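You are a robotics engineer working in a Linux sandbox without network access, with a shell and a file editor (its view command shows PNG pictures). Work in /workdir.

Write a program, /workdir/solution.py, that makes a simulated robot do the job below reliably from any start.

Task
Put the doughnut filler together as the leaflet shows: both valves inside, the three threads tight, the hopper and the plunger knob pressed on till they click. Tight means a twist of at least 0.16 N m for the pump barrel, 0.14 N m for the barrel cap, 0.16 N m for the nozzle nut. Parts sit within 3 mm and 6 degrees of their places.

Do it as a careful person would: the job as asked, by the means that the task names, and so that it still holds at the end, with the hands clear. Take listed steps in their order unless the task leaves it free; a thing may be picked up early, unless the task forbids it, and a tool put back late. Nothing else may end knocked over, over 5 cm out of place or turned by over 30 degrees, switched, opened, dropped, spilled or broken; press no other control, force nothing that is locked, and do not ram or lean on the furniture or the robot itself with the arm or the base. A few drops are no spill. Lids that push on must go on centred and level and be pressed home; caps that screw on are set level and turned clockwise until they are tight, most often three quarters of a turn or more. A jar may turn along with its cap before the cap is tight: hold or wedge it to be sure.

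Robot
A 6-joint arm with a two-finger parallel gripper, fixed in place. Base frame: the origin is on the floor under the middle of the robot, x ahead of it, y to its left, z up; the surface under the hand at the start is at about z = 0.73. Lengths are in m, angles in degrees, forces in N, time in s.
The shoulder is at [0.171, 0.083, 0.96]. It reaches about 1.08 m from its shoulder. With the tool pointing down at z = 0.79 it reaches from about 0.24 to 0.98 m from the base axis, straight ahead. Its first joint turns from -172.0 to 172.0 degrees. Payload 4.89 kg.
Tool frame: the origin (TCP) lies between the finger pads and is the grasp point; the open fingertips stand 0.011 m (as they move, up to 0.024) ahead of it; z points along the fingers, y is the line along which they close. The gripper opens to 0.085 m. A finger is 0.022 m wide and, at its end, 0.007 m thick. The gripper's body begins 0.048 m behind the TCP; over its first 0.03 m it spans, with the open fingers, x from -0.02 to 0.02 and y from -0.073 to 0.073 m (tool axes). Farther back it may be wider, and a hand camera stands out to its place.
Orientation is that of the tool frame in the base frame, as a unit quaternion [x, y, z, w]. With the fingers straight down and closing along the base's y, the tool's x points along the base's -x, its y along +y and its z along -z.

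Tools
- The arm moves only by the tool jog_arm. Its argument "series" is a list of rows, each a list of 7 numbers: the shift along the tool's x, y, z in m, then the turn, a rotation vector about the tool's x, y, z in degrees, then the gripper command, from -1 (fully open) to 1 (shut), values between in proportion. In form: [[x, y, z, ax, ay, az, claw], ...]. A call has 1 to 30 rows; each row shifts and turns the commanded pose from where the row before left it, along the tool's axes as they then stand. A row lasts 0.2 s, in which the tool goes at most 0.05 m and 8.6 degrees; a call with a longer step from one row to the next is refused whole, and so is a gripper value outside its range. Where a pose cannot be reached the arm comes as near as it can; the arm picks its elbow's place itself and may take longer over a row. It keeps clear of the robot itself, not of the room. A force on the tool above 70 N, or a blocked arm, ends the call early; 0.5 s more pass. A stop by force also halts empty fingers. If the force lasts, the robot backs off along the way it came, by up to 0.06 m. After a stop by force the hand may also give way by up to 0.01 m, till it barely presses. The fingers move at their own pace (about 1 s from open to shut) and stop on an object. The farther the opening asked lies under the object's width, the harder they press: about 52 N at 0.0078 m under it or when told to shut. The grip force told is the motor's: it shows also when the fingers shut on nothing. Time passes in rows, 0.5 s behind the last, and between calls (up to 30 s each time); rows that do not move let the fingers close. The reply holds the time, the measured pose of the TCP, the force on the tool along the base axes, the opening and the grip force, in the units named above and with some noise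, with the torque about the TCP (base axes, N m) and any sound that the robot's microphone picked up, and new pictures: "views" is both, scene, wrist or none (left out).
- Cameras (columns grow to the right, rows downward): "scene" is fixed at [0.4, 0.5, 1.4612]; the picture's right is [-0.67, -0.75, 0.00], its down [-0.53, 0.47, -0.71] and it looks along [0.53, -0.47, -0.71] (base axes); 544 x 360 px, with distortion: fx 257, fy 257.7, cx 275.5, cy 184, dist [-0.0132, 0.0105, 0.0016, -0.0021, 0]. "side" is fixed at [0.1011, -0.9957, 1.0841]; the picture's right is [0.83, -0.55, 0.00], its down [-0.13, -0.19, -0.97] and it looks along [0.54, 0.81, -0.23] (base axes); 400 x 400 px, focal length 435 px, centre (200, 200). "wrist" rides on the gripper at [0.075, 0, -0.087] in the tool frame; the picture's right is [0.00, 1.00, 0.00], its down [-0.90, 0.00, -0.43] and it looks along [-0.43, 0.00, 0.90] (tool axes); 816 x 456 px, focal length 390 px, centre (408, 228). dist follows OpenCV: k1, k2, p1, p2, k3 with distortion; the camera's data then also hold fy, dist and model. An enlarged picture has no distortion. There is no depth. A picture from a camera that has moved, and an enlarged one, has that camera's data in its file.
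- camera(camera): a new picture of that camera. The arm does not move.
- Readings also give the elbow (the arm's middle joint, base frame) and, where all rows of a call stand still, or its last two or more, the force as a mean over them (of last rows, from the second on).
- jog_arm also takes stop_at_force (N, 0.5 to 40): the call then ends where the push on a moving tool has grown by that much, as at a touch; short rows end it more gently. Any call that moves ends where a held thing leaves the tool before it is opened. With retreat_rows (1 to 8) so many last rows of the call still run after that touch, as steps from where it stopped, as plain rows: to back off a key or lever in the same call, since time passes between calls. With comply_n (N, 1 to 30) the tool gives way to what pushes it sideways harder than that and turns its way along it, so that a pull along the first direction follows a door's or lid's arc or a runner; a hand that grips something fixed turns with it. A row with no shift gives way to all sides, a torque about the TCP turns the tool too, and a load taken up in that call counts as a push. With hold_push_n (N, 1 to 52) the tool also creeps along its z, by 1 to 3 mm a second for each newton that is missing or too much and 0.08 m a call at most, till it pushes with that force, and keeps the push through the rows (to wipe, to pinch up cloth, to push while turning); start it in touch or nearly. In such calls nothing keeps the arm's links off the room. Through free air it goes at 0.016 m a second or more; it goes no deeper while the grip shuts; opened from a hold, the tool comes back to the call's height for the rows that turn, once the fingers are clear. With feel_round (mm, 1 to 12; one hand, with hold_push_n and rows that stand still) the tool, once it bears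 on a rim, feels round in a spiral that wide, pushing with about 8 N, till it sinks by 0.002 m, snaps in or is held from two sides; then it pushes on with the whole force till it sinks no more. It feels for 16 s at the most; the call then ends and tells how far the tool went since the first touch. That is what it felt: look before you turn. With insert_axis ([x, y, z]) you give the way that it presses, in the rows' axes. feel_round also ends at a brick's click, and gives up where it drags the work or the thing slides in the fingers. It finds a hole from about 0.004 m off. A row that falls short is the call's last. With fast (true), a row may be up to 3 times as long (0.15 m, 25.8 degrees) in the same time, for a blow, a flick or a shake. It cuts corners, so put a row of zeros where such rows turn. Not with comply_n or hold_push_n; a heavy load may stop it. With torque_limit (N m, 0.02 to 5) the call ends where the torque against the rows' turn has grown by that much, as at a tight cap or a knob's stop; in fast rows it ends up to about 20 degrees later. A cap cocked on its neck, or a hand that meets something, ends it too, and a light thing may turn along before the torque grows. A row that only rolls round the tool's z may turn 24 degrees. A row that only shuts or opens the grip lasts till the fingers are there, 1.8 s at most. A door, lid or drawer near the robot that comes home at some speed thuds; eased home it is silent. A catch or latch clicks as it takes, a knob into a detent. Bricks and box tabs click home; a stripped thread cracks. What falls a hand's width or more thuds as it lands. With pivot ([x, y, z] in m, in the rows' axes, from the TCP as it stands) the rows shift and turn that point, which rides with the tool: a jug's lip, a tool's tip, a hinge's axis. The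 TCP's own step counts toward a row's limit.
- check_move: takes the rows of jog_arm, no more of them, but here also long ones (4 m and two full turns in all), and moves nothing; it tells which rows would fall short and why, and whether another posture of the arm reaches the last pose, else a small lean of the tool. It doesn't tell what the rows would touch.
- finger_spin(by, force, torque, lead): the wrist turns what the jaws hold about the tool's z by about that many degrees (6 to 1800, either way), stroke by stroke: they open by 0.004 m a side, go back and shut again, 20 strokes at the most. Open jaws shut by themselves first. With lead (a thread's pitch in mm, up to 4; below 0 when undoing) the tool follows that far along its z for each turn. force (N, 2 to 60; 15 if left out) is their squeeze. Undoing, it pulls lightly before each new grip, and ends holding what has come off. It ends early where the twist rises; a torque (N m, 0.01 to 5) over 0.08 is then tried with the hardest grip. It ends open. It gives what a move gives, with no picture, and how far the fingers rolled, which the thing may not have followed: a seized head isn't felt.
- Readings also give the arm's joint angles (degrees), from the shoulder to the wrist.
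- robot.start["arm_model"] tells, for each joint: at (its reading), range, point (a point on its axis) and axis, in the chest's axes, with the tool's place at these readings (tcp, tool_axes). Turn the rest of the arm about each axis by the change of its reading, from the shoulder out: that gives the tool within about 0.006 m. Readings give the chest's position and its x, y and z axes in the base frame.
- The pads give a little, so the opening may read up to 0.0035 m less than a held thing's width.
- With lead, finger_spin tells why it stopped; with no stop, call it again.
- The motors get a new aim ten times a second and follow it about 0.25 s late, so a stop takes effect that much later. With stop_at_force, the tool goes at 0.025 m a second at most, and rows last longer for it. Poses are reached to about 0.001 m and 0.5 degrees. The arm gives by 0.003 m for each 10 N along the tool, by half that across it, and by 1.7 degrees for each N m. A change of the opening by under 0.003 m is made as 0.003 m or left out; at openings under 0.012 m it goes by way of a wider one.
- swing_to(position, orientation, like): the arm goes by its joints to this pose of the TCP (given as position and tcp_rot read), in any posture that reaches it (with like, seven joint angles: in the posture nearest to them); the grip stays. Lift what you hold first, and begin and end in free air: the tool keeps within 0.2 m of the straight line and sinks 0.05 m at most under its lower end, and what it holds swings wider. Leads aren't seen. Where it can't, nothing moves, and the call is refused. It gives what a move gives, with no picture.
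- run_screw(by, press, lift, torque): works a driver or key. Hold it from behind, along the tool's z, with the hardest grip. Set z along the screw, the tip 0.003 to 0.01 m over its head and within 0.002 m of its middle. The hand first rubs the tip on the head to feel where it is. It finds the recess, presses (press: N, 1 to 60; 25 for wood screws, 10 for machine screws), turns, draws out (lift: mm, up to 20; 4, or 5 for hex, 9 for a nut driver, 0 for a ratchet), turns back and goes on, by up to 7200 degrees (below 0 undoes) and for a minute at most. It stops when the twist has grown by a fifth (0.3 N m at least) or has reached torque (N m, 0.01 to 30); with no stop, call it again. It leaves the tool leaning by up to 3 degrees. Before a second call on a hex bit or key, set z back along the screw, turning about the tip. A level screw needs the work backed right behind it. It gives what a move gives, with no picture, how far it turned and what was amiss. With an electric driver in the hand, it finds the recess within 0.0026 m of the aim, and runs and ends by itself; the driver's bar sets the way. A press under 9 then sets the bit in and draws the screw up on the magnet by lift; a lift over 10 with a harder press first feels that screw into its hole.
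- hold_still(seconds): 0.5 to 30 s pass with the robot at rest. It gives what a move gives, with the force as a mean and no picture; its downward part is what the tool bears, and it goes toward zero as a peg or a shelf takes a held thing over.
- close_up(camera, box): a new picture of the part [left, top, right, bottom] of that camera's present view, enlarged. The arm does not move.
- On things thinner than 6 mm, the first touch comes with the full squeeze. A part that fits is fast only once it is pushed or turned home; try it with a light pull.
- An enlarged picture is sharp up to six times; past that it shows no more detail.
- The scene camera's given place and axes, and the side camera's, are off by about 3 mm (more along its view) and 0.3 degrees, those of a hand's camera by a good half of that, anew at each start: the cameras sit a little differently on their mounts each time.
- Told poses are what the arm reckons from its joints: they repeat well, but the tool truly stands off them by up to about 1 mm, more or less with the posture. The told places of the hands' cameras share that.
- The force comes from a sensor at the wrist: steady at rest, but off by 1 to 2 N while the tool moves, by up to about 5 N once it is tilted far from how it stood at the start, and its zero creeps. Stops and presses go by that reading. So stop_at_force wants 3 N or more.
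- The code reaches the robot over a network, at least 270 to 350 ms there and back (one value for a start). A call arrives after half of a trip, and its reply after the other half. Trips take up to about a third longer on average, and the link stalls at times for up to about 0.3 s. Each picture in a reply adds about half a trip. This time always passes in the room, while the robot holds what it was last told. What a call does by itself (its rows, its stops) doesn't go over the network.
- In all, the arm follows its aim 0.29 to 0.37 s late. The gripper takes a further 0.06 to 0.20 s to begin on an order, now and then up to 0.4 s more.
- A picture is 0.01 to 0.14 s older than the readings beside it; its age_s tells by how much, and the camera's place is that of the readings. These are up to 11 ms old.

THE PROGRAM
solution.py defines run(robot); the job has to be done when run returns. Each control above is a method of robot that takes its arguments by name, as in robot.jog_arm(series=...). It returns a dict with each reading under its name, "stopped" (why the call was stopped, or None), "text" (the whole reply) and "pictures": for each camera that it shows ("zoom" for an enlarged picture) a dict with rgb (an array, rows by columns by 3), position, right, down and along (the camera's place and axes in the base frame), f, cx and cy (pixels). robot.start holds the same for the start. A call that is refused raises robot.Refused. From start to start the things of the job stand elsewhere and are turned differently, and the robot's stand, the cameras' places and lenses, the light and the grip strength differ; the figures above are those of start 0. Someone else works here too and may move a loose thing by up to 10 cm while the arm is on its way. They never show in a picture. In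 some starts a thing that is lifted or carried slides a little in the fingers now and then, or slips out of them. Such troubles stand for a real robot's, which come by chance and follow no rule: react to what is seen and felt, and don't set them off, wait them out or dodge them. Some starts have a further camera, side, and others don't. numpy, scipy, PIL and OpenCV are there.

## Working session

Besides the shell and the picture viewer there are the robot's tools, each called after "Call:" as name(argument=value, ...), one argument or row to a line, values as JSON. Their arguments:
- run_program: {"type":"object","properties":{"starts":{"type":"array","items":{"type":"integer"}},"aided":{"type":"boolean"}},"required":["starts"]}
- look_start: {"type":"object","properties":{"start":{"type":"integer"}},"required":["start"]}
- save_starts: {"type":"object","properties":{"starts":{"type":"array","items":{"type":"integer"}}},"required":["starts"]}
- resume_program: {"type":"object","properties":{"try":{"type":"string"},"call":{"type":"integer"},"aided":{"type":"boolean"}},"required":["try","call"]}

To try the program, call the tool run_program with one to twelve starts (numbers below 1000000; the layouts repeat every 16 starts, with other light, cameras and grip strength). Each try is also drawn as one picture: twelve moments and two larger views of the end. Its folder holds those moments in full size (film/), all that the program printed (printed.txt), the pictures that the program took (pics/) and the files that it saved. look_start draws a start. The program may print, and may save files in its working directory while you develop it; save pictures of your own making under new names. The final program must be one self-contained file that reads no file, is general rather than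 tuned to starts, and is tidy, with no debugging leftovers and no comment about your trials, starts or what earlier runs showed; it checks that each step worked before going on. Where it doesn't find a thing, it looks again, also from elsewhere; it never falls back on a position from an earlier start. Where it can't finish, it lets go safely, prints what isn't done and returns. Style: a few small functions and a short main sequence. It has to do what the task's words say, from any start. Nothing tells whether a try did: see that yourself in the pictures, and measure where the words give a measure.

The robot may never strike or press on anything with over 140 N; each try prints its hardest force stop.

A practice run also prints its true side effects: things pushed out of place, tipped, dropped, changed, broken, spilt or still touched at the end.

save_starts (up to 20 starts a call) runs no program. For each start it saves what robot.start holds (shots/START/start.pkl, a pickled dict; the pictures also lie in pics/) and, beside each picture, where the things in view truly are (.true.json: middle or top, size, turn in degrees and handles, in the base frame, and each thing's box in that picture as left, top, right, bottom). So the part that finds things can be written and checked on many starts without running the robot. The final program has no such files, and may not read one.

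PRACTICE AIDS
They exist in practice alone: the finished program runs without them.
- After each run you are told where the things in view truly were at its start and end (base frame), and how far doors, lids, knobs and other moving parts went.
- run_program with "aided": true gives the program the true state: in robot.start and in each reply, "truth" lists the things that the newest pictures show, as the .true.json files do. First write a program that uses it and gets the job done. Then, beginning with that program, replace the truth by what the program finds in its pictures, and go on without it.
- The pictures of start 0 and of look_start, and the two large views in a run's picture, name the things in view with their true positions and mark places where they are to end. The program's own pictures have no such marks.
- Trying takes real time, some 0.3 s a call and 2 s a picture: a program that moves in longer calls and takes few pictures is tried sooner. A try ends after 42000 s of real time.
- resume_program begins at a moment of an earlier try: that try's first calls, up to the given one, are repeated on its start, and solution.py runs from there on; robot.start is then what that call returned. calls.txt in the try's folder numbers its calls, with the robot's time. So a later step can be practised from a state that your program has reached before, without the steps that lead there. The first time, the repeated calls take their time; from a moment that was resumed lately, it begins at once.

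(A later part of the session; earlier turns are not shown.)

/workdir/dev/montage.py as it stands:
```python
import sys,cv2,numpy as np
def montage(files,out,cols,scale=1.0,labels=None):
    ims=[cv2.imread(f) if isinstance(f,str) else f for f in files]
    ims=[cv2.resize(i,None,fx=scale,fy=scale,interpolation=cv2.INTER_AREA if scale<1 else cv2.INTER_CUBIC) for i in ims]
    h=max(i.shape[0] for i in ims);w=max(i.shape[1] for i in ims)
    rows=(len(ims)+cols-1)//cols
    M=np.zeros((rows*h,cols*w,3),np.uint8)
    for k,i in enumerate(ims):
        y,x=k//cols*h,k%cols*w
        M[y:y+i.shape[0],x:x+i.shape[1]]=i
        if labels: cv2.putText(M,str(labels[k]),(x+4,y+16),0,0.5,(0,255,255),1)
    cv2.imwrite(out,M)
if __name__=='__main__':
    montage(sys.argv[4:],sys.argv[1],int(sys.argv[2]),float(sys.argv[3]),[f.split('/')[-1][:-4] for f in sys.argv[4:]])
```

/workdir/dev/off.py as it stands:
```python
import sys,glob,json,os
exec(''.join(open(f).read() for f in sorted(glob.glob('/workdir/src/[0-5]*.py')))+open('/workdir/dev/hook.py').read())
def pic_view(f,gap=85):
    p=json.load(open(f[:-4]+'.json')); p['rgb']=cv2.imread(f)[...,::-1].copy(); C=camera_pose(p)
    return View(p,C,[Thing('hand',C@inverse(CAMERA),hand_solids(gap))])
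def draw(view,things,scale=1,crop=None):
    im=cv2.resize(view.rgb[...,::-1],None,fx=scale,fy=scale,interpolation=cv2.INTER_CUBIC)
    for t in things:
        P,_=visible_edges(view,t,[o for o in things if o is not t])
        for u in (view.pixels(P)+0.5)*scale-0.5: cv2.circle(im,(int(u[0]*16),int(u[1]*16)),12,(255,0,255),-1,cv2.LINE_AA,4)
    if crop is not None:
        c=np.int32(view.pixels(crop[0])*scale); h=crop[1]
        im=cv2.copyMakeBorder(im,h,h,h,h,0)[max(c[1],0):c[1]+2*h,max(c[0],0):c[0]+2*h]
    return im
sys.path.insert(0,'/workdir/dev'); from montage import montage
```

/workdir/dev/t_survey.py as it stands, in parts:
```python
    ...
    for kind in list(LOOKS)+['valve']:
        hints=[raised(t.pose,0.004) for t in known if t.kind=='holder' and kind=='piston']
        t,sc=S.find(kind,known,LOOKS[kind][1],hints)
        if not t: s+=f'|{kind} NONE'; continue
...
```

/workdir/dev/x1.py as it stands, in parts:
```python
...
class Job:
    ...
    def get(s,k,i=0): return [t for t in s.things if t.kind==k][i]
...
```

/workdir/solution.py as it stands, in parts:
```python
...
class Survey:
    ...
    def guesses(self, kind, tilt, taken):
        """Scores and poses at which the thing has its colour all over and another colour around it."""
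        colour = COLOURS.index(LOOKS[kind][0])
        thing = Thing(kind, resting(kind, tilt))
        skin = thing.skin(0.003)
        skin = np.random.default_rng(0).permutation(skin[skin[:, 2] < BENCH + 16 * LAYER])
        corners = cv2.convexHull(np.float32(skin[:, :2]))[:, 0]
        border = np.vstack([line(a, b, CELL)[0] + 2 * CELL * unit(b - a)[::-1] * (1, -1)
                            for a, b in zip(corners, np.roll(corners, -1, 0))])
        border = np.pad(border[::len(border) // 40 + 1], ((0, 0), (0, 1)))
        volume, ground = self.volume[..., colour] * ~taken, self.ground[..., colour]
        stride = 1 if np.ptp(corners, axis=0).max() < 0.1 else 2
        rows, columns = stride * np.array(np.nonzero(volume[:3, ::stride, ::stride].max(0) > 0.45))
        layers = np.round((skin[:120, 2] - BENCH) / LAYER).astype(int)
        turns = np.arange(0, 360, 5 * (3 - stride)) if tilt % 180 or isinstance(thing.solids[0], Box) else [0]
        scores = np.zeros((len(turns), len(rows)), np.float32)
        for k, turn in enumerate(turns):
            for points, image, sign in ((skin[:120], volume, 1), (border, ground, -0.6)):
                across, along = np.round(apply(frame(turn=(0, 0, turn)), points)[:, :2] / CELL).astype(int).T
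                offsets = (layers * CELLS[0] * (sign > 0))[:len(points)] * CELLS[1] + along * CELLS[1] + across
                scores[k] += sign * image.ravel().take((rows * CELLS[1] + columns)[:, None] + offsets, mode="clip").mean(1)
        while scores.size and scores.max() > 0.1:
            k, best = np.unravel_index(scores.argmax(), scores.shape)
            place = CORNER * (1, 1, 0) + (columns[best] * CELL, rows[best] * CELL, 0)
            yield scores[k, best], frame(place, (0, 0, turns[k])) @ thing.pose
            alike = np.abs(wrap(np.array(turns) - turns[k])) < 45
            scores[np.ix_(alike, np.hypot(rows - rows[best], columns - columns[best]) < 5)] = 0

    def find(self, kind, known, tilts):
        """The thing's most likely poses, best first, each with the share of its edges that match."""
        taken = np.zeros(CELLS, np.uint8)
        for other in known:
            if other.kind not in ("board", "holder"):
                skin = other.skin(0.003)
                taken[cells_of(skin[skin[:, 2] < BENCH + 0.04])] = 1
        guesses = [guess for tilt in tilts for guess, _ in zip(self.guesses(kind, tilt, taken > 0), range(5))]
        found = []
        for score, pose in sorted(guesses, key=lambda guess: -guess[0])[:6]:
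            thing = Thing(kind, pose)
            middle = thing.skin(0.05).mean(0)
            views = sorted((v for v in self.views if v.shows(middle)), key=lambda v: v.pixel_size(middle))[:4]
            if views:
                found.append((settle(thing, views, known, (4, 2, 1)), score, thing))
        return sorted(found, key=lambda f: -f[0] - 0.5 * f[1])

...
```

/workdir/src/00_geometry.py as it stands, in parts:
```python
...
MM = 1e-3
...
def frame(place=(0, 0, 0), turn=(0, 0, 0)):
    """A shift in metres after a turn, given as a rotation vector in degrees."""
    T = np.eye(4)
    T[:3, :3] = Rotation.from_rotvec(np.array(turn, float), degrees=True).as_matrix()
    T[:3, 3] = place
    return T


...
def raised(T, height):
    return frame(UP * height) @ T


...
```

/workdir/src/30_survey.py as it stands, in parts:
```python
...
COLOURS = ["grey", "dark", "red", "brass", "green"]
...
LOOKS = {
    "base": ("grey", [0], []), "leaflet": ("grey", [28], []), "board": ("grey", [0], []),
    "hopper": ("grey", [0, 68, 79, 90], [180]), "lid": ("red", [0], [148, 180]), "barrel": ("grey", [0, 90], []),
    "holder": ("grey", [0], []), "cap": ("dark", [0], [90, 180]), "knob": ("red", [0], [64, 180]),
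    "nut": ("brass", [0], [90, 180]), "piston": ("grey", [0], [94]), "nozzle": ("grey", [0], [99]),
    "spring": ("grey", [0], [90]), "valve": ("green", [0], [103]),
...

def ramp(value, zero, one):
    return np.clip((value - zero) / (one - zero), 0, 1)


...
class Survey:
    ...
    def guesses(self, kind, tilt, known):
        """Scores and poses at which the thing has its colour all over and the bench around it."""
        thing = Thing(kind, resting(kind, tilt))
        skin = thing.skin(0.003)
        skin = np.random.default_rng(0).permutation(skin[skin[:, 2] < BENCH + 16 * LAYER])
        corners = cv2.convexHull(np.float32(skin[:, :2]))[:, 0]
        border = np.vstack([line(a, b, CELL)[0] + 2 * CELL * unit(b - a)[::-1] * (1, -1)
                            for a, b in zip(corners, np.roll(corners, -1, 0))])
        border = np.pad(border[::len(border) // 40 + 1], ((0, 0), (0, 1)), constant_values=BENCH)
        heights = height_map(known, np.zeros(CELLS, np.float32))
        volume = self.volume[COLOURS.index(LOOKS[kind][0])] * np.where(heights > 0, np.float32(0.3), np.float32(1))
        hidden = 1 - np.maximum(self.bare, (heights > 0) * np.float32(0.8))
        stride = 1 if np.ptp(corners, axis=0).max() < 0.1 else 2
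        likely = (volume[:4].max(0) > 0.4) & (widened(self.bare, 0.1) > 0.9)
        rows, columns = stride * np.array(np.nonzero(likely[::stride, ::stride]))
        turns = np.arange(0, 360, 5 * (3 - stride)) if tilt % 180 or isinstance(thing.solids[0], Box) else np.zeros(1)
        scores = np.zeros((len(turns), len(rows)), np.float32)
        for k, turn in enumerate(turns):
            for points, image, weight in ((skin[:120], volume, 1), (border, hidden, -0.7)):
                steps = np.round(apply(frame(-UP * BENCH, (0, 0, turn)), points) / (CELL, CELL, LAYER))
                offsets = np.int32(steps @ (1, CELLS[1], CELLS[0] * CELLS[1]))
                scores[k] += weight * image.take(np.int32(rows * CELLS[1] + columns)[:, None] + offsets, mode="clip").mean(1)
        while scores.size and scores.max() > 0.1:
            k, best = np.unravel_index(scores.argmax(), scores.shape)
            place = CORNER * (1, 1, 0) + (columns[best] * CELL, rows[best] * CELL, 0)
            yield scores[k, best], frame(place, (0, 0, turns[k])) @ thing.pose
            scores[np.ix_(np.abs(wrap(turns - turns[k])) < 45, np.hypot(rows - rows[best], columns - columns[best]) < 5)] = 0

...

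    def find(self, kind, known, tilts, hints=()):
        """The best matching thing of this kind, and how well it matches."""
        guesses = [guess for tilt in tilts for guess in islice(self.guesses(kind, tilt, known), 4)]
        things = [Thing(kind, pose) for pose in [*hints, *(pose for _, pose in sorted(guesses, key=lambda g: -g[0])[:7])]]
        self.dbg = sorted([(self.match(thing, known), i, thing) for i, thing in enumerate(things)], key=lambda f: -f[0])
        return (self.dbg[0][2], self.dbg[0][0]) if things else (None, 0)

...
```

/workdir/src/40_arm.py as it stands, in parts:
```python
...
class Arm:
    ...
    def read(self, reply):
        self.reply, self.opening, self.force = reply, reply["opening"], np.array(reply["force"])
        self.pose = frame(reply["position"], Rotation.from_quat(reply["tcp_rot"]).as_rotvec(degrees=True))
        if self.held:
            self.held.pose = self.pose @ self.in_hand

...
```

```bash
cd /workdir && python3 - <<'E'
s=open('src/30_survey.py').read()
s=s.replace('''        volume = self.volume[COLOURS.index(LOOKS[kind][0])] * np.where(heights > 0, np.float32(0.3), np.float32(1))
''','''        colour = COLOURS.index(LOOKS[kind][0])
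        volume = self.volume[colour] * np.float32(np.where(heights > (0.019 if colour else 0), 0.3, 1))
''')
s=s.replace('''    def find(self, kind, known, tilts, hints=()):
        """The best matching thing of this kind, and how well it matches."""
''','''    def find(self, kind, known, tilts):
        """The best matching thing of this kind, and how well it matches."""
        hints = [other.pose @ frame(np.array(place) * MM) for other in known for place in STANDS.get((kind, other.kind), ())]
''')
s=s.replace('''

def ramp(''','''
# Where in another thing a part may stand.
STANDS = {("piston", "holder"): [(0, 0, 4)], ("hopper", "board"): [(13, -45, 6.5), (-13, 45, 6.5)],
          ("valve", "board"): [(13, -45, 4), (-13, 45, 4)]}


def ramp(''',1)
open('src/30_survey.py','w').write(s)
s=open('dev/t_survey.py').read()
s=s.replace("        hints=[raised(t.pose,0.004) for t in known if t.kind=='holder' and kind=='piston']\n","").replace(",hints)",")")
open('dev/t_survey.py','w').write(s)
E
cat > dev/ts.sh <<'E'
export OMP_NUM_THREADS=1; (python3 dev/t_survey.py 32 33 36 37 38 39 > tmp/s1.txt &  python3 dev/t_survey.py 40 41 42 45 46 47 > tmp/s2.txt; wait); cat tmp/s1.txt tmp/s2.txt; python3 dev/montage.py tmp/a.png 6 1 tmp/h??.png
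E
bash dev/ts.sh
```

```text
32 |base 46/31|leaf !27mm 47/44|boar 52/25|hopp 33/17#4|lid 57/9|barr !5mm 37/22|hold 52/24|cap 58/13|knob !4mm 56/20|nut 40/18|pist 45/15|nozz !5mm 51/20|spri !5mm 46/19|valv 47/40|valv 40/32 11s
33 |base 55/28|leaf !25mm 43/27|boar 61|hopp 37/18#6|lid 67/9|barr 44/27|hold 68/19|cap 66/15|knob !755mm 19/12|nut 71/22|pist 57/13|nozz 52/13|spri 55/20|valv 44/42|valv 42/17 11s
36 |base 63/31|leaf !19mm 77/33|boar 64/37|hopp !1063mm 21/20#4|lid 59/10|barr !4mm 40/18|hold 64/28|cap 60/18|knob !599mm 16/16|nut 65/14|pist 62/12|nozz !432mm 18/16|spri 46/26|valv 57/51|valv 51/31 11s
37 |base 62/31|leaf !20mm 80/19|boar 74/46|hopp 47/18|lid 68/14|barr 45/23|hold 68/29|cap 72/17|knob 68/13|nut 80/26|pist 57/21|nozz 38/22|spri 49/17|valv 57/53|valv 53/18 11s
38 |base 65/33|leaf !93mm 44/28|boar 74/44|hopp !210mm 27/24#8|lid 62/18|barr 51/32|hold !126mm 30/27|cap 77/25|knob 65/19|nut 69/17|pist !111mm 26/21#4|nozz !635mm 37/27|spri !488mm 39/27|valv 61/49|valv 59/49#3 11s
39 |base 57/27|leaf !167mm 24/18|boar 67/35|hopp 48/21|lid 51/14|barr 44/25|hold 67/25|cap 62/24|knob 62/16|nut 69/10|pist 51/14|nozz !770mm 21/19|spri !713mm 16/14|valv 53/51#3|valv 51/32 11s
40 |base 48/30|leaf !33mm 36/22|boar 55/46|hopp 44/10|lid 49/7|barr 29/18|hold !4mm 34/25|cap 56/16|knob !848mm 12/12#3|nut 57/18|pist 31/29|nozz !4mm 52/21|spri 51/24|valv 36/35#3|valv 35/29 10s
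41 |base !5mm 66/36|leaf !24mm 41/20|boar 63/41|hopp !6mm 20/19#3|lid 56/13|barr 44/27|hold 69/26|cap !4mm 64/19|knob !4mm 60/18|nut 46/22|pist 55/29|nozz 48/28|spri 47/27|valv 56/53#3|valv 53/30 10s
42 |base 66/36|leaf !22mm 55/21|boar 78/46|hopp !9mm 26/22|lid 79/10|barr 52/47|hold 68/27|cap 61/20|knob 68/20|nut 71/26|pist 53/32|nozz !535mm 16/14|spri 70/19|valv 62/61|valv 61/29 11s
45 |base 61/31|leaf !17mm 55/33|boar 77/53|hopp 42/20#4|lid 64/14|barr 50/28|hold 65/24|cap 71/19|knob 67/16|nut 81/23|pist 49/24|nozz 67/21|spri 63/17|valv 63/55|valv 55/29 10s
46 |base 56/30|leaf !22mm 89/30|boar 61/41|hopp 46/13|lid 61/9|barr 37/19|hold 49/23|cap 60/15|knob 68/14|nut 77/20|pist 43/21|nozz 50/15|spri 53/20|valv 47/46#3|valv 46/29 11s
47 |base 64/32|leaf !193mm 21/18|boar 81/22|hopp !912mm 30/26#7|lid 51/19|barr 47/25#4|hold 71/24|cap 71/16|knob 70/19|nut 76/19|pist 61/19|nozz !231mm 28/20#3|spri 50/29|valv 62/51|valv 51/14 9s
```

```bash
cd /workdir && ls . src dev runs && cat mk.sh && wc -l src/* dev/*
```

```text
.:
dev
mk.sh
pics
runs
shots
solution.py
src
start0
tmp

dev:
c1.py
e1.py
e2.py
e3.py
e4.py
e5.py
g1.py
g2.py
geo.py
hook.py
lib0.py
m1.py
m2.py
m3.py
m4.py
montage.py
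off.py
prof.py
prof2.py
rect.py
t_survey.py
ts.sh
x1.py

runs:
002_start0
003_start13
004_start14
005_start5
006_start0
006_start17
006_start18
006_start19
007_start32
007_start33
007_start36
007_start37
007_start38
007_start39
007_start40
007_start41
007_start42
007_start45
007_start46
007_start47
008_start0
009_start0
010_start0
010_start5
011_start0
012_start0
012_start5
013_start0

src:
00_geometry.py
10_parts.py
20_vision.py
30_survey.py
40_arm.py
50_plan.py
#!/bin/bash
# usage: mk.sh [dev files...]  -> solution.py
cd /workdir; cat src/[0-5]*.py "$@" > solution.py; python3 -c "exec(open('solution.py').read())"
  162 src/00_geometry.py
   62 src/10_parts.py
  153 src/20_vision.py
  162 src/30_survey.py
   92 src/40_arm.py
   39 src/50_plan.py
   26 dev/c1.py
   14 dev/e1.py
   24 dev/e2.py
   52 dev/e3.py
   35 dev/e4.py
   14 dev/e5.py
   22 dev/g1.py
   21 dev/g2.py
   71 dev/geo.py
   26 dev/hook.py
   52 dev/lib0.py
    9 dev/m1.py
   29 dev/m2.py
   26 dev/m3.py
   21 dev/m4.py
   14 dev/montage.py
   15 dev/off.py
   23 dev/prof.py
   36 dev/prof2.py
   32 dev/rect.py
   19 dev/t_survey.py
    1 dev/ts.sh
   87 dev/x1.py
 1339 total
```

```bash
cd /workdir && cat src/00_geometry.py src/10_parts.py src/20_vision.py
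```

```text
"""Puts the doughnut filler together, finding and checking every part with the wrist camera."""
from functools import cache
from itertools import islice

import cv2
import numpy as np
from scipy.spatial.transform import Rotation

MM = 1e-3
UP = np.array([0.0, 0.0, 1.0])
BENCH = 0.73


class Trouble(Exception):
    """A step did not work."""


# ---------------------------------------------------------------- frames (4 x 4 matrices)

def unit(v):
    return v / (np.linalg.norm(v, axis=-1, keepdims=True) + 1e-12)


def frame(place=(0, 0, 0), turn=(0, 0, 0)):
    """A shift in metres after a turn, given as a rotation vector in degrees."""
    T = np.eye(4)
    T[:3, :3] = Rotation.from_rotvec(np.array(turn, float), degrees=True).as_matrix()
    T[:3, 3] = place
    return T


def about(point, turn):
    return frame(point, turn) @ frame(-np.asarray(point))


def raised(T, height):
    return frame(UP * height) @ T


def apply(T, points):
    return points @ T[:3, :3].T + T[:3, 3]


def inverse(T):
    return np.linalg.inv(T)


def turn_of(T):
    return Rotation.from_matrix(T[:3, :3]).as_rotvec(degrees=True)


def bearing(v):
    return np.degrees(np.arctan2(v[1], v[0]))


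def wrap(angle):
    return (angle + 180) % 360 - 180


def angle_between(a, b):
    return np.degrees(np.arccos(np.clip(unit(a) @ unit(b), -1, 1)))


def tool_at(place, yaw, lean=0):
    """Fingers down and the camera behind them as seen along yaw; lean swings the fingers ahead."""
    return frame(place, (0, 0, yaw)) @ frame(turn=(0, 180 - lean, 0))


def between(A, B, step, angle):
    """Evenly spaced poses from just after A up to B."""
    shift, turn = B[:3, 3] - A[:3, 3], turn_of(inverse(A) @ B)
    n = max(1, int(np.ceil(max(np.linalg.norm(shift) / step, np.linalg.norm(turn) / angle) - 1e-6)))
    return [frame(shift * k / n) @ A @ frame(turn=turn * k / n) for k in range(1, n + 1)]


# ---------------------------------------------------------------- solids (given in mm)

class Lathe:
    """A body of revolution about z; its outline lists (radius, height) corners."""

    def __init__(self, outline, x=0):
        self.outline = np.array(outline) * MM
        self.origin = np.array([x * MM, 0, 0])
        self.sides = list(zip(self.outline, np.roll(self.outline, -1, 0)))

    def ring(self, r, z, angles):
        return np.stack(np.broadcast_arrays(r * np.cos(angles), r * np.sin(angles), z), -1) + self.origin

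    def hides(self, points, eye):
        """Whether the way from each point to the eye crosses the surface."""
        p, d = points - self.origin, eye - points
        hidden = np.zeros(len(p), bool)
        for (r, z), (r2, z2) in self.sides:
            slope = (r2 - r) / (z2 - z or 1e-6)
            radius, growth = r + slope * (p[:, 2] - z), slope * d[:, 2]
            a = d[:, 0] ** 2 + d[:, 1] ** 2 - growth ** 2
            b = p[:, 0] * d[:, 0] + p[:, 1] * d[:, 1] - radius * growth
            square = b ** 2 - a * (p[:, 0] ** 2 + p[:, 1] ** 2 - radius ** 2)
            for t in (-b + np.outer((-1, 1), np.sqrt(np.abs(square)))) / a:
                share = (p[:, 2] + t * d[:, 2] - z) / (z2 - z or 1e-6)
                hidden |= (square > 0) & (t > 0.003) & (t < 1) & (share > 0) & (share < 1)
        return hidden

    @cache
    def skin(self, gap):
        return np.vstack([self.ring(r, z, np.linspace(0, 2 * np.pi, int(2 * np.pi * r / gap) + 2))
                          for a, b in self.sides for r, z in np.linspace(a, b, int(np.hypot(*(b - a)) / gap) + 2)])

    def edges(self, eye):
        """Points and tangents of the corner circles and of the outline lines seen from the eye."""
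        eye = eye - self.origin
        for (r, z), (r2, z2) in self.sides:
            if r > 0:
                angles = np.linspace(0, 2 * np.pi, int(np.clip(6000 * r, 30, 100)), endpoint=False)
                yield self.ring(r, z, angles), self.ring(1, 0, angles + np.pi / 2) - self.origin
            if r > 0 and abs(z2 - z) > 2 * MM:
                cosine = (r + (r2 - r) * (eye[2] - z) / (z2 - z)) / np.hypot(*eye[:2])
                for side in (-1, 1) if abs(cosine) < 1 else ():
                    angle = np.arctan2(eye[1], eye[0]) + side * np.arccos(cosine)
                    yield line(self.ring(r, z, angle), self.ring(r2, z2, angle), 1.2 * MM)


class Box:
    def __init__(self, x, y, z):
        self.low, self.high = np.sort([x, y, z]).T * MM
        self.corners = np.array([(a, b, c) for a in x for b in y for c in z]) * MM

    def hides(self, points, eye):
        enters, leaves = np.sort([(self.low - points) / (eye - points), (self.high - points) / (eye - points)], 0)
        return (np.maximum(enters.max(1), 0) + 0.002 < leaves.min(1)) & (leaves.min(1) < 1)

    @cache
    def skin(self, gap):
        axes = [np.linspace(a, b, int((b - a) / gap) + 2) for a, b in zip(self.low, self.high)]
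        points = np.stack(np.meshgrid(*axes), -1).reshape(-1, 3)
        return points[((points == self.low) | (points == self.high)).any(1)]

    def edges(self, eye):
        return [line(self.corners[i], self.corners[i + bit], 5 * MM) for i in range(8) for bit in (1, 2, 4) if not i & bit]


def line(a, b, gap):
    n = int(np.linalg.norm(b - a) / gap) + 2
    return a + np.outer((np.arange(n) + 0.5) / n, b - a), np.tile(unit(b - a), (n, 1))


@cache
def hand_solids(gap):
    """The gripper, so many mm open, with its camera, in the tool frame."""
    half, tip = gap / 2, fingertip(gap * MM) / MM
    solids = [Box((-20, 20), (-55 - 0.45 * half, 55 + 0.45 * half), (-95, -48)), Box((-40, 40), (-40, 40), (-200, -95)),
              Box((-56, -30), (-15, 15), (-120, -78)), Box((38, 102), (-16, 16), (-125, -78))]
    for side in (-1, 1):
        solids += [Box((-11, 11), (side * (half + 0.3), side * (half + 7.5)), (tip - 38, tip)),
                   Box((-11, 11), (side * (half + 7), side * (half + 13)), (tip - 38, tip - 6)),
                   Box((-20, 20), (side * (half + 2), side * (half + 32)), (-48, tip - 36))]
    return solids


def fingertip(opening):
    """How far the fingertips stand ahead of the TCP."""
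    return np.sqrt(0.057 ** 2 - (opening / 2 - 0.005) ** 2) - 0.0327


# ---------------------------------------------------------------- the things on the bench

HOPPER_PORT, BOSS, NOZZLE_PORT = -88, 0, 72
SEAT = [(5.5, 49), (4.6, 48.1), (4.6, 40)]

SOLIDS = {
    "base": [Box((-131.3, 107.3), (-59.2, 59.2), (0, 10)), Box((-118, 94.2), (-29.1, 29.1), (10, 40)),
             Lathe([(21, 40), (21, 60.6), (17, 61), (15.4, 59.4), (15.4, 49)] + SEAT, HOPPER_PORT),
             Lathe([(0, 40), (13, 40), (13, 48.7), (11.7, 50), (0, 50)], BOSS),
             Lathe([(15.9, 40), (15.9, 54.7), (12.7, 55), (11.9, 54.2), (11.9, 49)] + SEAT, NOZZLE_PORT)],
    "valve": [Lathe([(0, 0), (3.1, 0), (3.9, 0.9), (3.9, 8.3), (10.9, 8.3), (10.9, 11.4), (5.9, 11.4), (5.9, 33.5), (4.4, 36), (0, 36)])],
    "nozzle": [Lathe([(10, 0), (15.5, 0), (15.5, 2.7), (12.2, 2.7), (12.2, 23), (3.8, 31.8), (3.8, 80), (2.6, 84), (0, 84),
                      (0, 30), (10, 21)])],
    "nut": [Lathe([(16.6, 0), (20.9, 0), (20.9, 15.3), (20.4, 16), (13.4, 16), (12.7, 14.7), (12.7, 12.4), (16.6, 12.4)])],
    "barrel": [Lathe([(15, 0), (19, 0), (19, 22.5), (19, 52.5), (19, 75), (15, 75), (13.8, 73.8), (13.8, 1.2)])],
    "piston": [Lathe([(0, 0), (12.7, 0), (12.7, 13.4), (4.9, 13.4), (4.9, 113.4), (3.7, 115), (0, 115)])],
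    "cap": [Lathe([(19.4, 0), (24, 0), (24, 15.4), (23.5, 16), (6.4, 16), (5.4, 14.5), (5.4, 12), (19.4, 12)])],
    "spring": [Lathe([(6.1, 0), (8.4, 0), (8.4, 30), (6.1, 30)])],
    "knob": [Lathe([(5, 0), (12, 0), (12, 15.1), (19.8, 15.1), (19.8, 24.3), (18.3, 26.3), (0, 29), (0, 12), (5, 12)])],
    "hopper": [Lathe([(11.8, 0), (15, 0), (15, 11.5), (19.2, 11.5), (19.2, 32), (46, 72), (46, 131), (44.3, 131), (44.3, 72),
                      (17.6, 33), (11.8, 33)])],
    "lid": [Lathe([(0, 0), (42, 0), (42, 6.5), (49, 6.5), (49, 9.7), (8.2, 12), (8.2, 19.3), (12.6, 19.3), (12.6, 33), (0, 34)])],
    "holder": [Lathe([(0, 0), (26, 0), (26, 4), (18, 4), (18, 22), (14.5, 22), (14.5, 4), (0, 4)])],
    "board": [Box((-65, 65), (-100, 100), (0, 18))],
    "leaflet": [Box((-1, 1), (-210, 210), (0, 300))],
}


class Thing:
    def __init__(self, kind, pose, solids=None):
        self.kind, self.pose, self.solids = kind, pose, solids or SOLIDS[kind]

    @property
    def axis(self):
        return self.pose[:3, 2]

    @property
    def middle(self):
        skin = self.solids[0].skin(0.05)
        return apply(self.pose, (skin.min(0) + skin.max(0)) / 2 * ((0, 0, 1) if isinstance(self.solids[0], Lathe) else 1))

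    @property
    def size(self):
        return np.ptp(self.solids[0].skin(0.05), axis=0).max()

    def at(self, height, x=0):
        """The point on the axis so many mm above the foot."""
        return apply(self.pose, np.array([x, 0, height]) * MM)

    def hides(self, points, eye):
        points, eye = apply(inverse(self.pose), points), apply(inverse(self.pose), eye)
        return np.any([solid.hides(points, eye) for solid in self.solids], 0)

    def skin(self, gap):
        return apply(self.pose, np.vstack([solid.skin(gap) for solid in self.solids]))

    def edges(self, eye):
        eye = apply(inverse(self.pose), eye)
        points, tangents = map(np.vstack, zip(*[edge for solid in self.solids for edge in solid.edges(eye)]))
        return apply(self.pose, points), tangents @ self.pose[:3, :3].T


# ---------------------------------------------------------------- fitting a thing's edges to pictures

CAMERA = frame((0.075, 0, -0.0874), (-20.0, -20.0, 88.38))


def camera_pose(picture):
    axes = np.column_stack([picture["right"], picture["down"], picture["along"]])
    return frame(picture["position"], Rotation.from_matrix(axes).as_rotvec(degrees=True))


class View:
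    """A picture without distortion, with the camera's pose and the hand that hides part of it."""

    def __init__(self, picture, pose, hand=()):
        self.rgb, self.pose, self.hand = picture["rgb"], pose, hand
        self.lens = np.array([[picture["f"], 0, picture["cx"] - 0.5], [0, picture["f"], picture["cy"] - 0.5], [0, 0, 1]])
        self.slopes = {}

    @property
    def eye(self):
        return self.pose[:3, 3]

    @property
    def projection(self):
        return self.lens @ inverse(self.pose)[:3]

    def pixels(self, points):
        p = apply(self.projection, points)
        return np.float32(p[..., :2] / np.maximum(p[..., 2:], 1e-3))

    def pixel_size(self, point):
        return np.linalg.norm(point - self.eye) / self.lens[0, 0]

    def shows(self, points):
        uv = self.pixels(points)
        return ((uv > 3) & (uv < np.array(self.rgb.shape[1::-1]) - 4)).all(-1)

    def cover(self, things, grow):
        """Mask of the pixels that these things take up."""
        mask = np.zeros(self.rgb.shape[:2], np.uint8)
        for thing in things:
            for solid in thing.solids:
                points = apply(thing.pose, solid.skin(0.01))
                ahead = points[(points - self.eye) @ self.pose[:3, 2] > 0.02]
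                if len(ahead):
                    cv2.fillConvexPoly(mask, cv2.convexHull(np.int32(self.pixels(ahead))), 1)
        return cv2.dilate(mask, np.ones((2 * grow + 1,) * 2)) > 0

    def edge_strength(self, points, tangents, spots, blur):
        """How clearly, in units of the grain, edges run at spots[i] the way the edge at points[i] does."""
        blur = max(1.0, round(blur))
        if blur not in self.slopes:
            tone = cv2.GaussianBlur(np.sqrt(np.float32(self.rgb) + 4), (0, 0), blur)
            dy, dx = np.gradient(tone, axis=(0, 1))
            tensor = np.stack([dx * dx, dx * dy, dy * dy], -1).sum(2)
            self.slopes[blur] = tensor / (np.percentile(tensor[..., 0] + tensor[..., 2], 35) * 10 + (0.06 / blur) ** 2)
        tx, ty = unit(self.pixels(points + tangents * MM) - self.pixels(points)).T[..., None]
        xx, xy, yy = cv2.remap(self.slopes[blur], self.pixels(spots), None, cv2.INTER_CUBIC).transpose(2, 0, 1)
        along = xx * tx * tx + 2 * xy * tx * ty + yy * ty * ty
        return np.maximum(xx + yy - 5 * along, 0)


def visible_edges(view, thing, others):
    points, tangents = thing.edges(view.eye)
    keep = view.shows(points) & (points[:, 2] > BENCH - 3 * MM)
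    for other in [thing, *view.hand[:1], *others]:
        if np.linalg.norm(other.middle - thing.middle) < 0.3:
            keep[keep] = ~other.hides(points[keep], view.eye)
    return points[keep], tangents[keep]


def edge_gaps(view, thing, others, reach):
    """Visible edge points, their normals, the gaps to the edges in the picture, and weights."""
    points, tangents = visible_edges(view, thing, others)
    if len(points) < 10:
        return np.zeros((0, 3)), np.zeros((0, 3)), np.zeros(0), np.zeros(0)
    normals = unit(np.cross(tangents, view.eye - points))
    pixel = view.pixel_size(points.mean(0))
    steps = np.linspace(-1, 1, 61) * max(2 * reach, 3 * pixel)
    strength = view.edge_strength(points, tangents, points[:, None] + normals[:, None] * steps[:, None], reach / pixel / 6)
    clarity = strength / (1 + strength)
    peaks = (strength >= np.roll(strength, 1, 1)) & (strength > np.roll(strength, -1, 1))
    peaks[:, [0, -1]] = False
    best = np.argmax(peaks * clarity * np.exp(-2 * (steps / steps[-1]) ** 2), 1)
    return points, normals, steps[best], (peaks * clarity)[np.arange(len(best)), best]


def robust_solve(jacobian, gaps, weights, scale, prior, so_far):
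    """The change that best closes the gaps, where a total change of prior's size is to be expected."""
    change = np.zeros(len(prior))
    for _ in range(6):
        w = weights / (1 + ((gaps - jacobian @ change) / scale) ** 2) / scale ** 2 / 4
        change = np.linalg.solve(jacobian.T * w @ jacobian + np.diag(prior ** -2.0), jacobian.T @ (w * gaps) - so_far / prior ** 2)
    return change


def motion_rows(points, normals, axes):
    """How far a shift (m) and a turn (degrees) in these axes carry the points along their normals."""
    points, normals = apply(inverse(axes), points), normals @ axes[:3, :3]
    return np.hstack([normals, np.radians(np.cross(points, normals))])


def moved(pose, axes, change):
    return axes @ frame(change[:3], change[3:6]) @ inverse(axes) @ pose


def fit(thing, views, others, axes, play, reaches=(1.5, 0.8, 0.4, 0.3)):
    """Moves the thing onto its edges, by about play (mm, degrees) in the axes; tells the share that match."""
    prior, total = np.array(play) * [MM, MM, MM, 1, 1, 1], np.zeros(6)
    pixel = min(view.pixel_size(thing.at(0)) for view in views)
    for reach in reaches:
        points, normals, gaps, weights = map(np.concatenate, zip(*[edge_gaps(v, thing, others, reach * MM) for v in views]))
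        if len(points) == 0:
            return 0.0
        jacobian = motion_rows(points, normals, axes)
        change = robust_solve(jacobian, gaps, weights, max(reach * MM, pixel) / 2, prior, total)
        thing.pose, total = moved(thing.pose, axes, change), total + change
    return np.mean(weights * np.exp(-((gaps - jacobian @ change) / max(0.5 * MM, pixel)) ** 2))


def search(thing, view, others, shifts, blur=0.4 * MM):
    """The shift that lays the thing's edges best on the picture's, and how well."""
    points, tangents = visible_edges(view, thing, others)
    if len(points) < 10:
        return 0.0, np.zeros(3)
    strength = view.edge_strength(points, tangents, points[:, None] + shifts, blur / view.pixel_size(points.mean(0)))
    scores = np.mean(strength / (4 + strength), 0)
    return scores.max(), shifts[scores.argmax()]


def grid(a, b, reach, step):
    s = np.arange(-reach, reach + step / 2, step) * MM
    return (s[:, None, None] * a + s[:, None] * b).reshape(-1, 3)


def calibrate(base, views):
    """Fits the base, and the camera's seat on the hand, to views from several sides; gives the seat's correction."""
    prior = np.array([5 * MM, 5 * MM, 1e-6, 1e-3, 1e-3, 3, 2 * MM, 2 * MM, 2.5 * MM, 0.2, 0.2, 0.2])
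    mount, total, lens = np.eye(4), np.zeros(12), frame(CAMERA[:3, 3])
    for reach in (3, 2, 1.5, 1, 0.7, 0.5, 0.4, 0.3):
        ports, rows = Thing("base", base.pose, base.solids[2:]), []
        for view in views:
            points, normals, gaps, weights = edge_gaps(view, base if reach > 1 else ports, [], reach * MM)
            rows.append(np.column_stack([motion_rows(points, normals, base.pose),
                                         -motion_rows(points, normals, view.hand[0].pose @ lens), gaps, weights]))
        rows = np.vstack(rows)
        change = robust_solve(rows[:, :12], rows[:, 12], rows[:, 13], reach * MM / 2, prior, total)
        base.pose, mount, total = moved(base.pose, base.pose, change), moved(mount, lens, change[6:]), total + change
        for view in views:
            view.pose = moved(view.pose, view.hand[0].pose @ lens, change[6:])
    return mount
```

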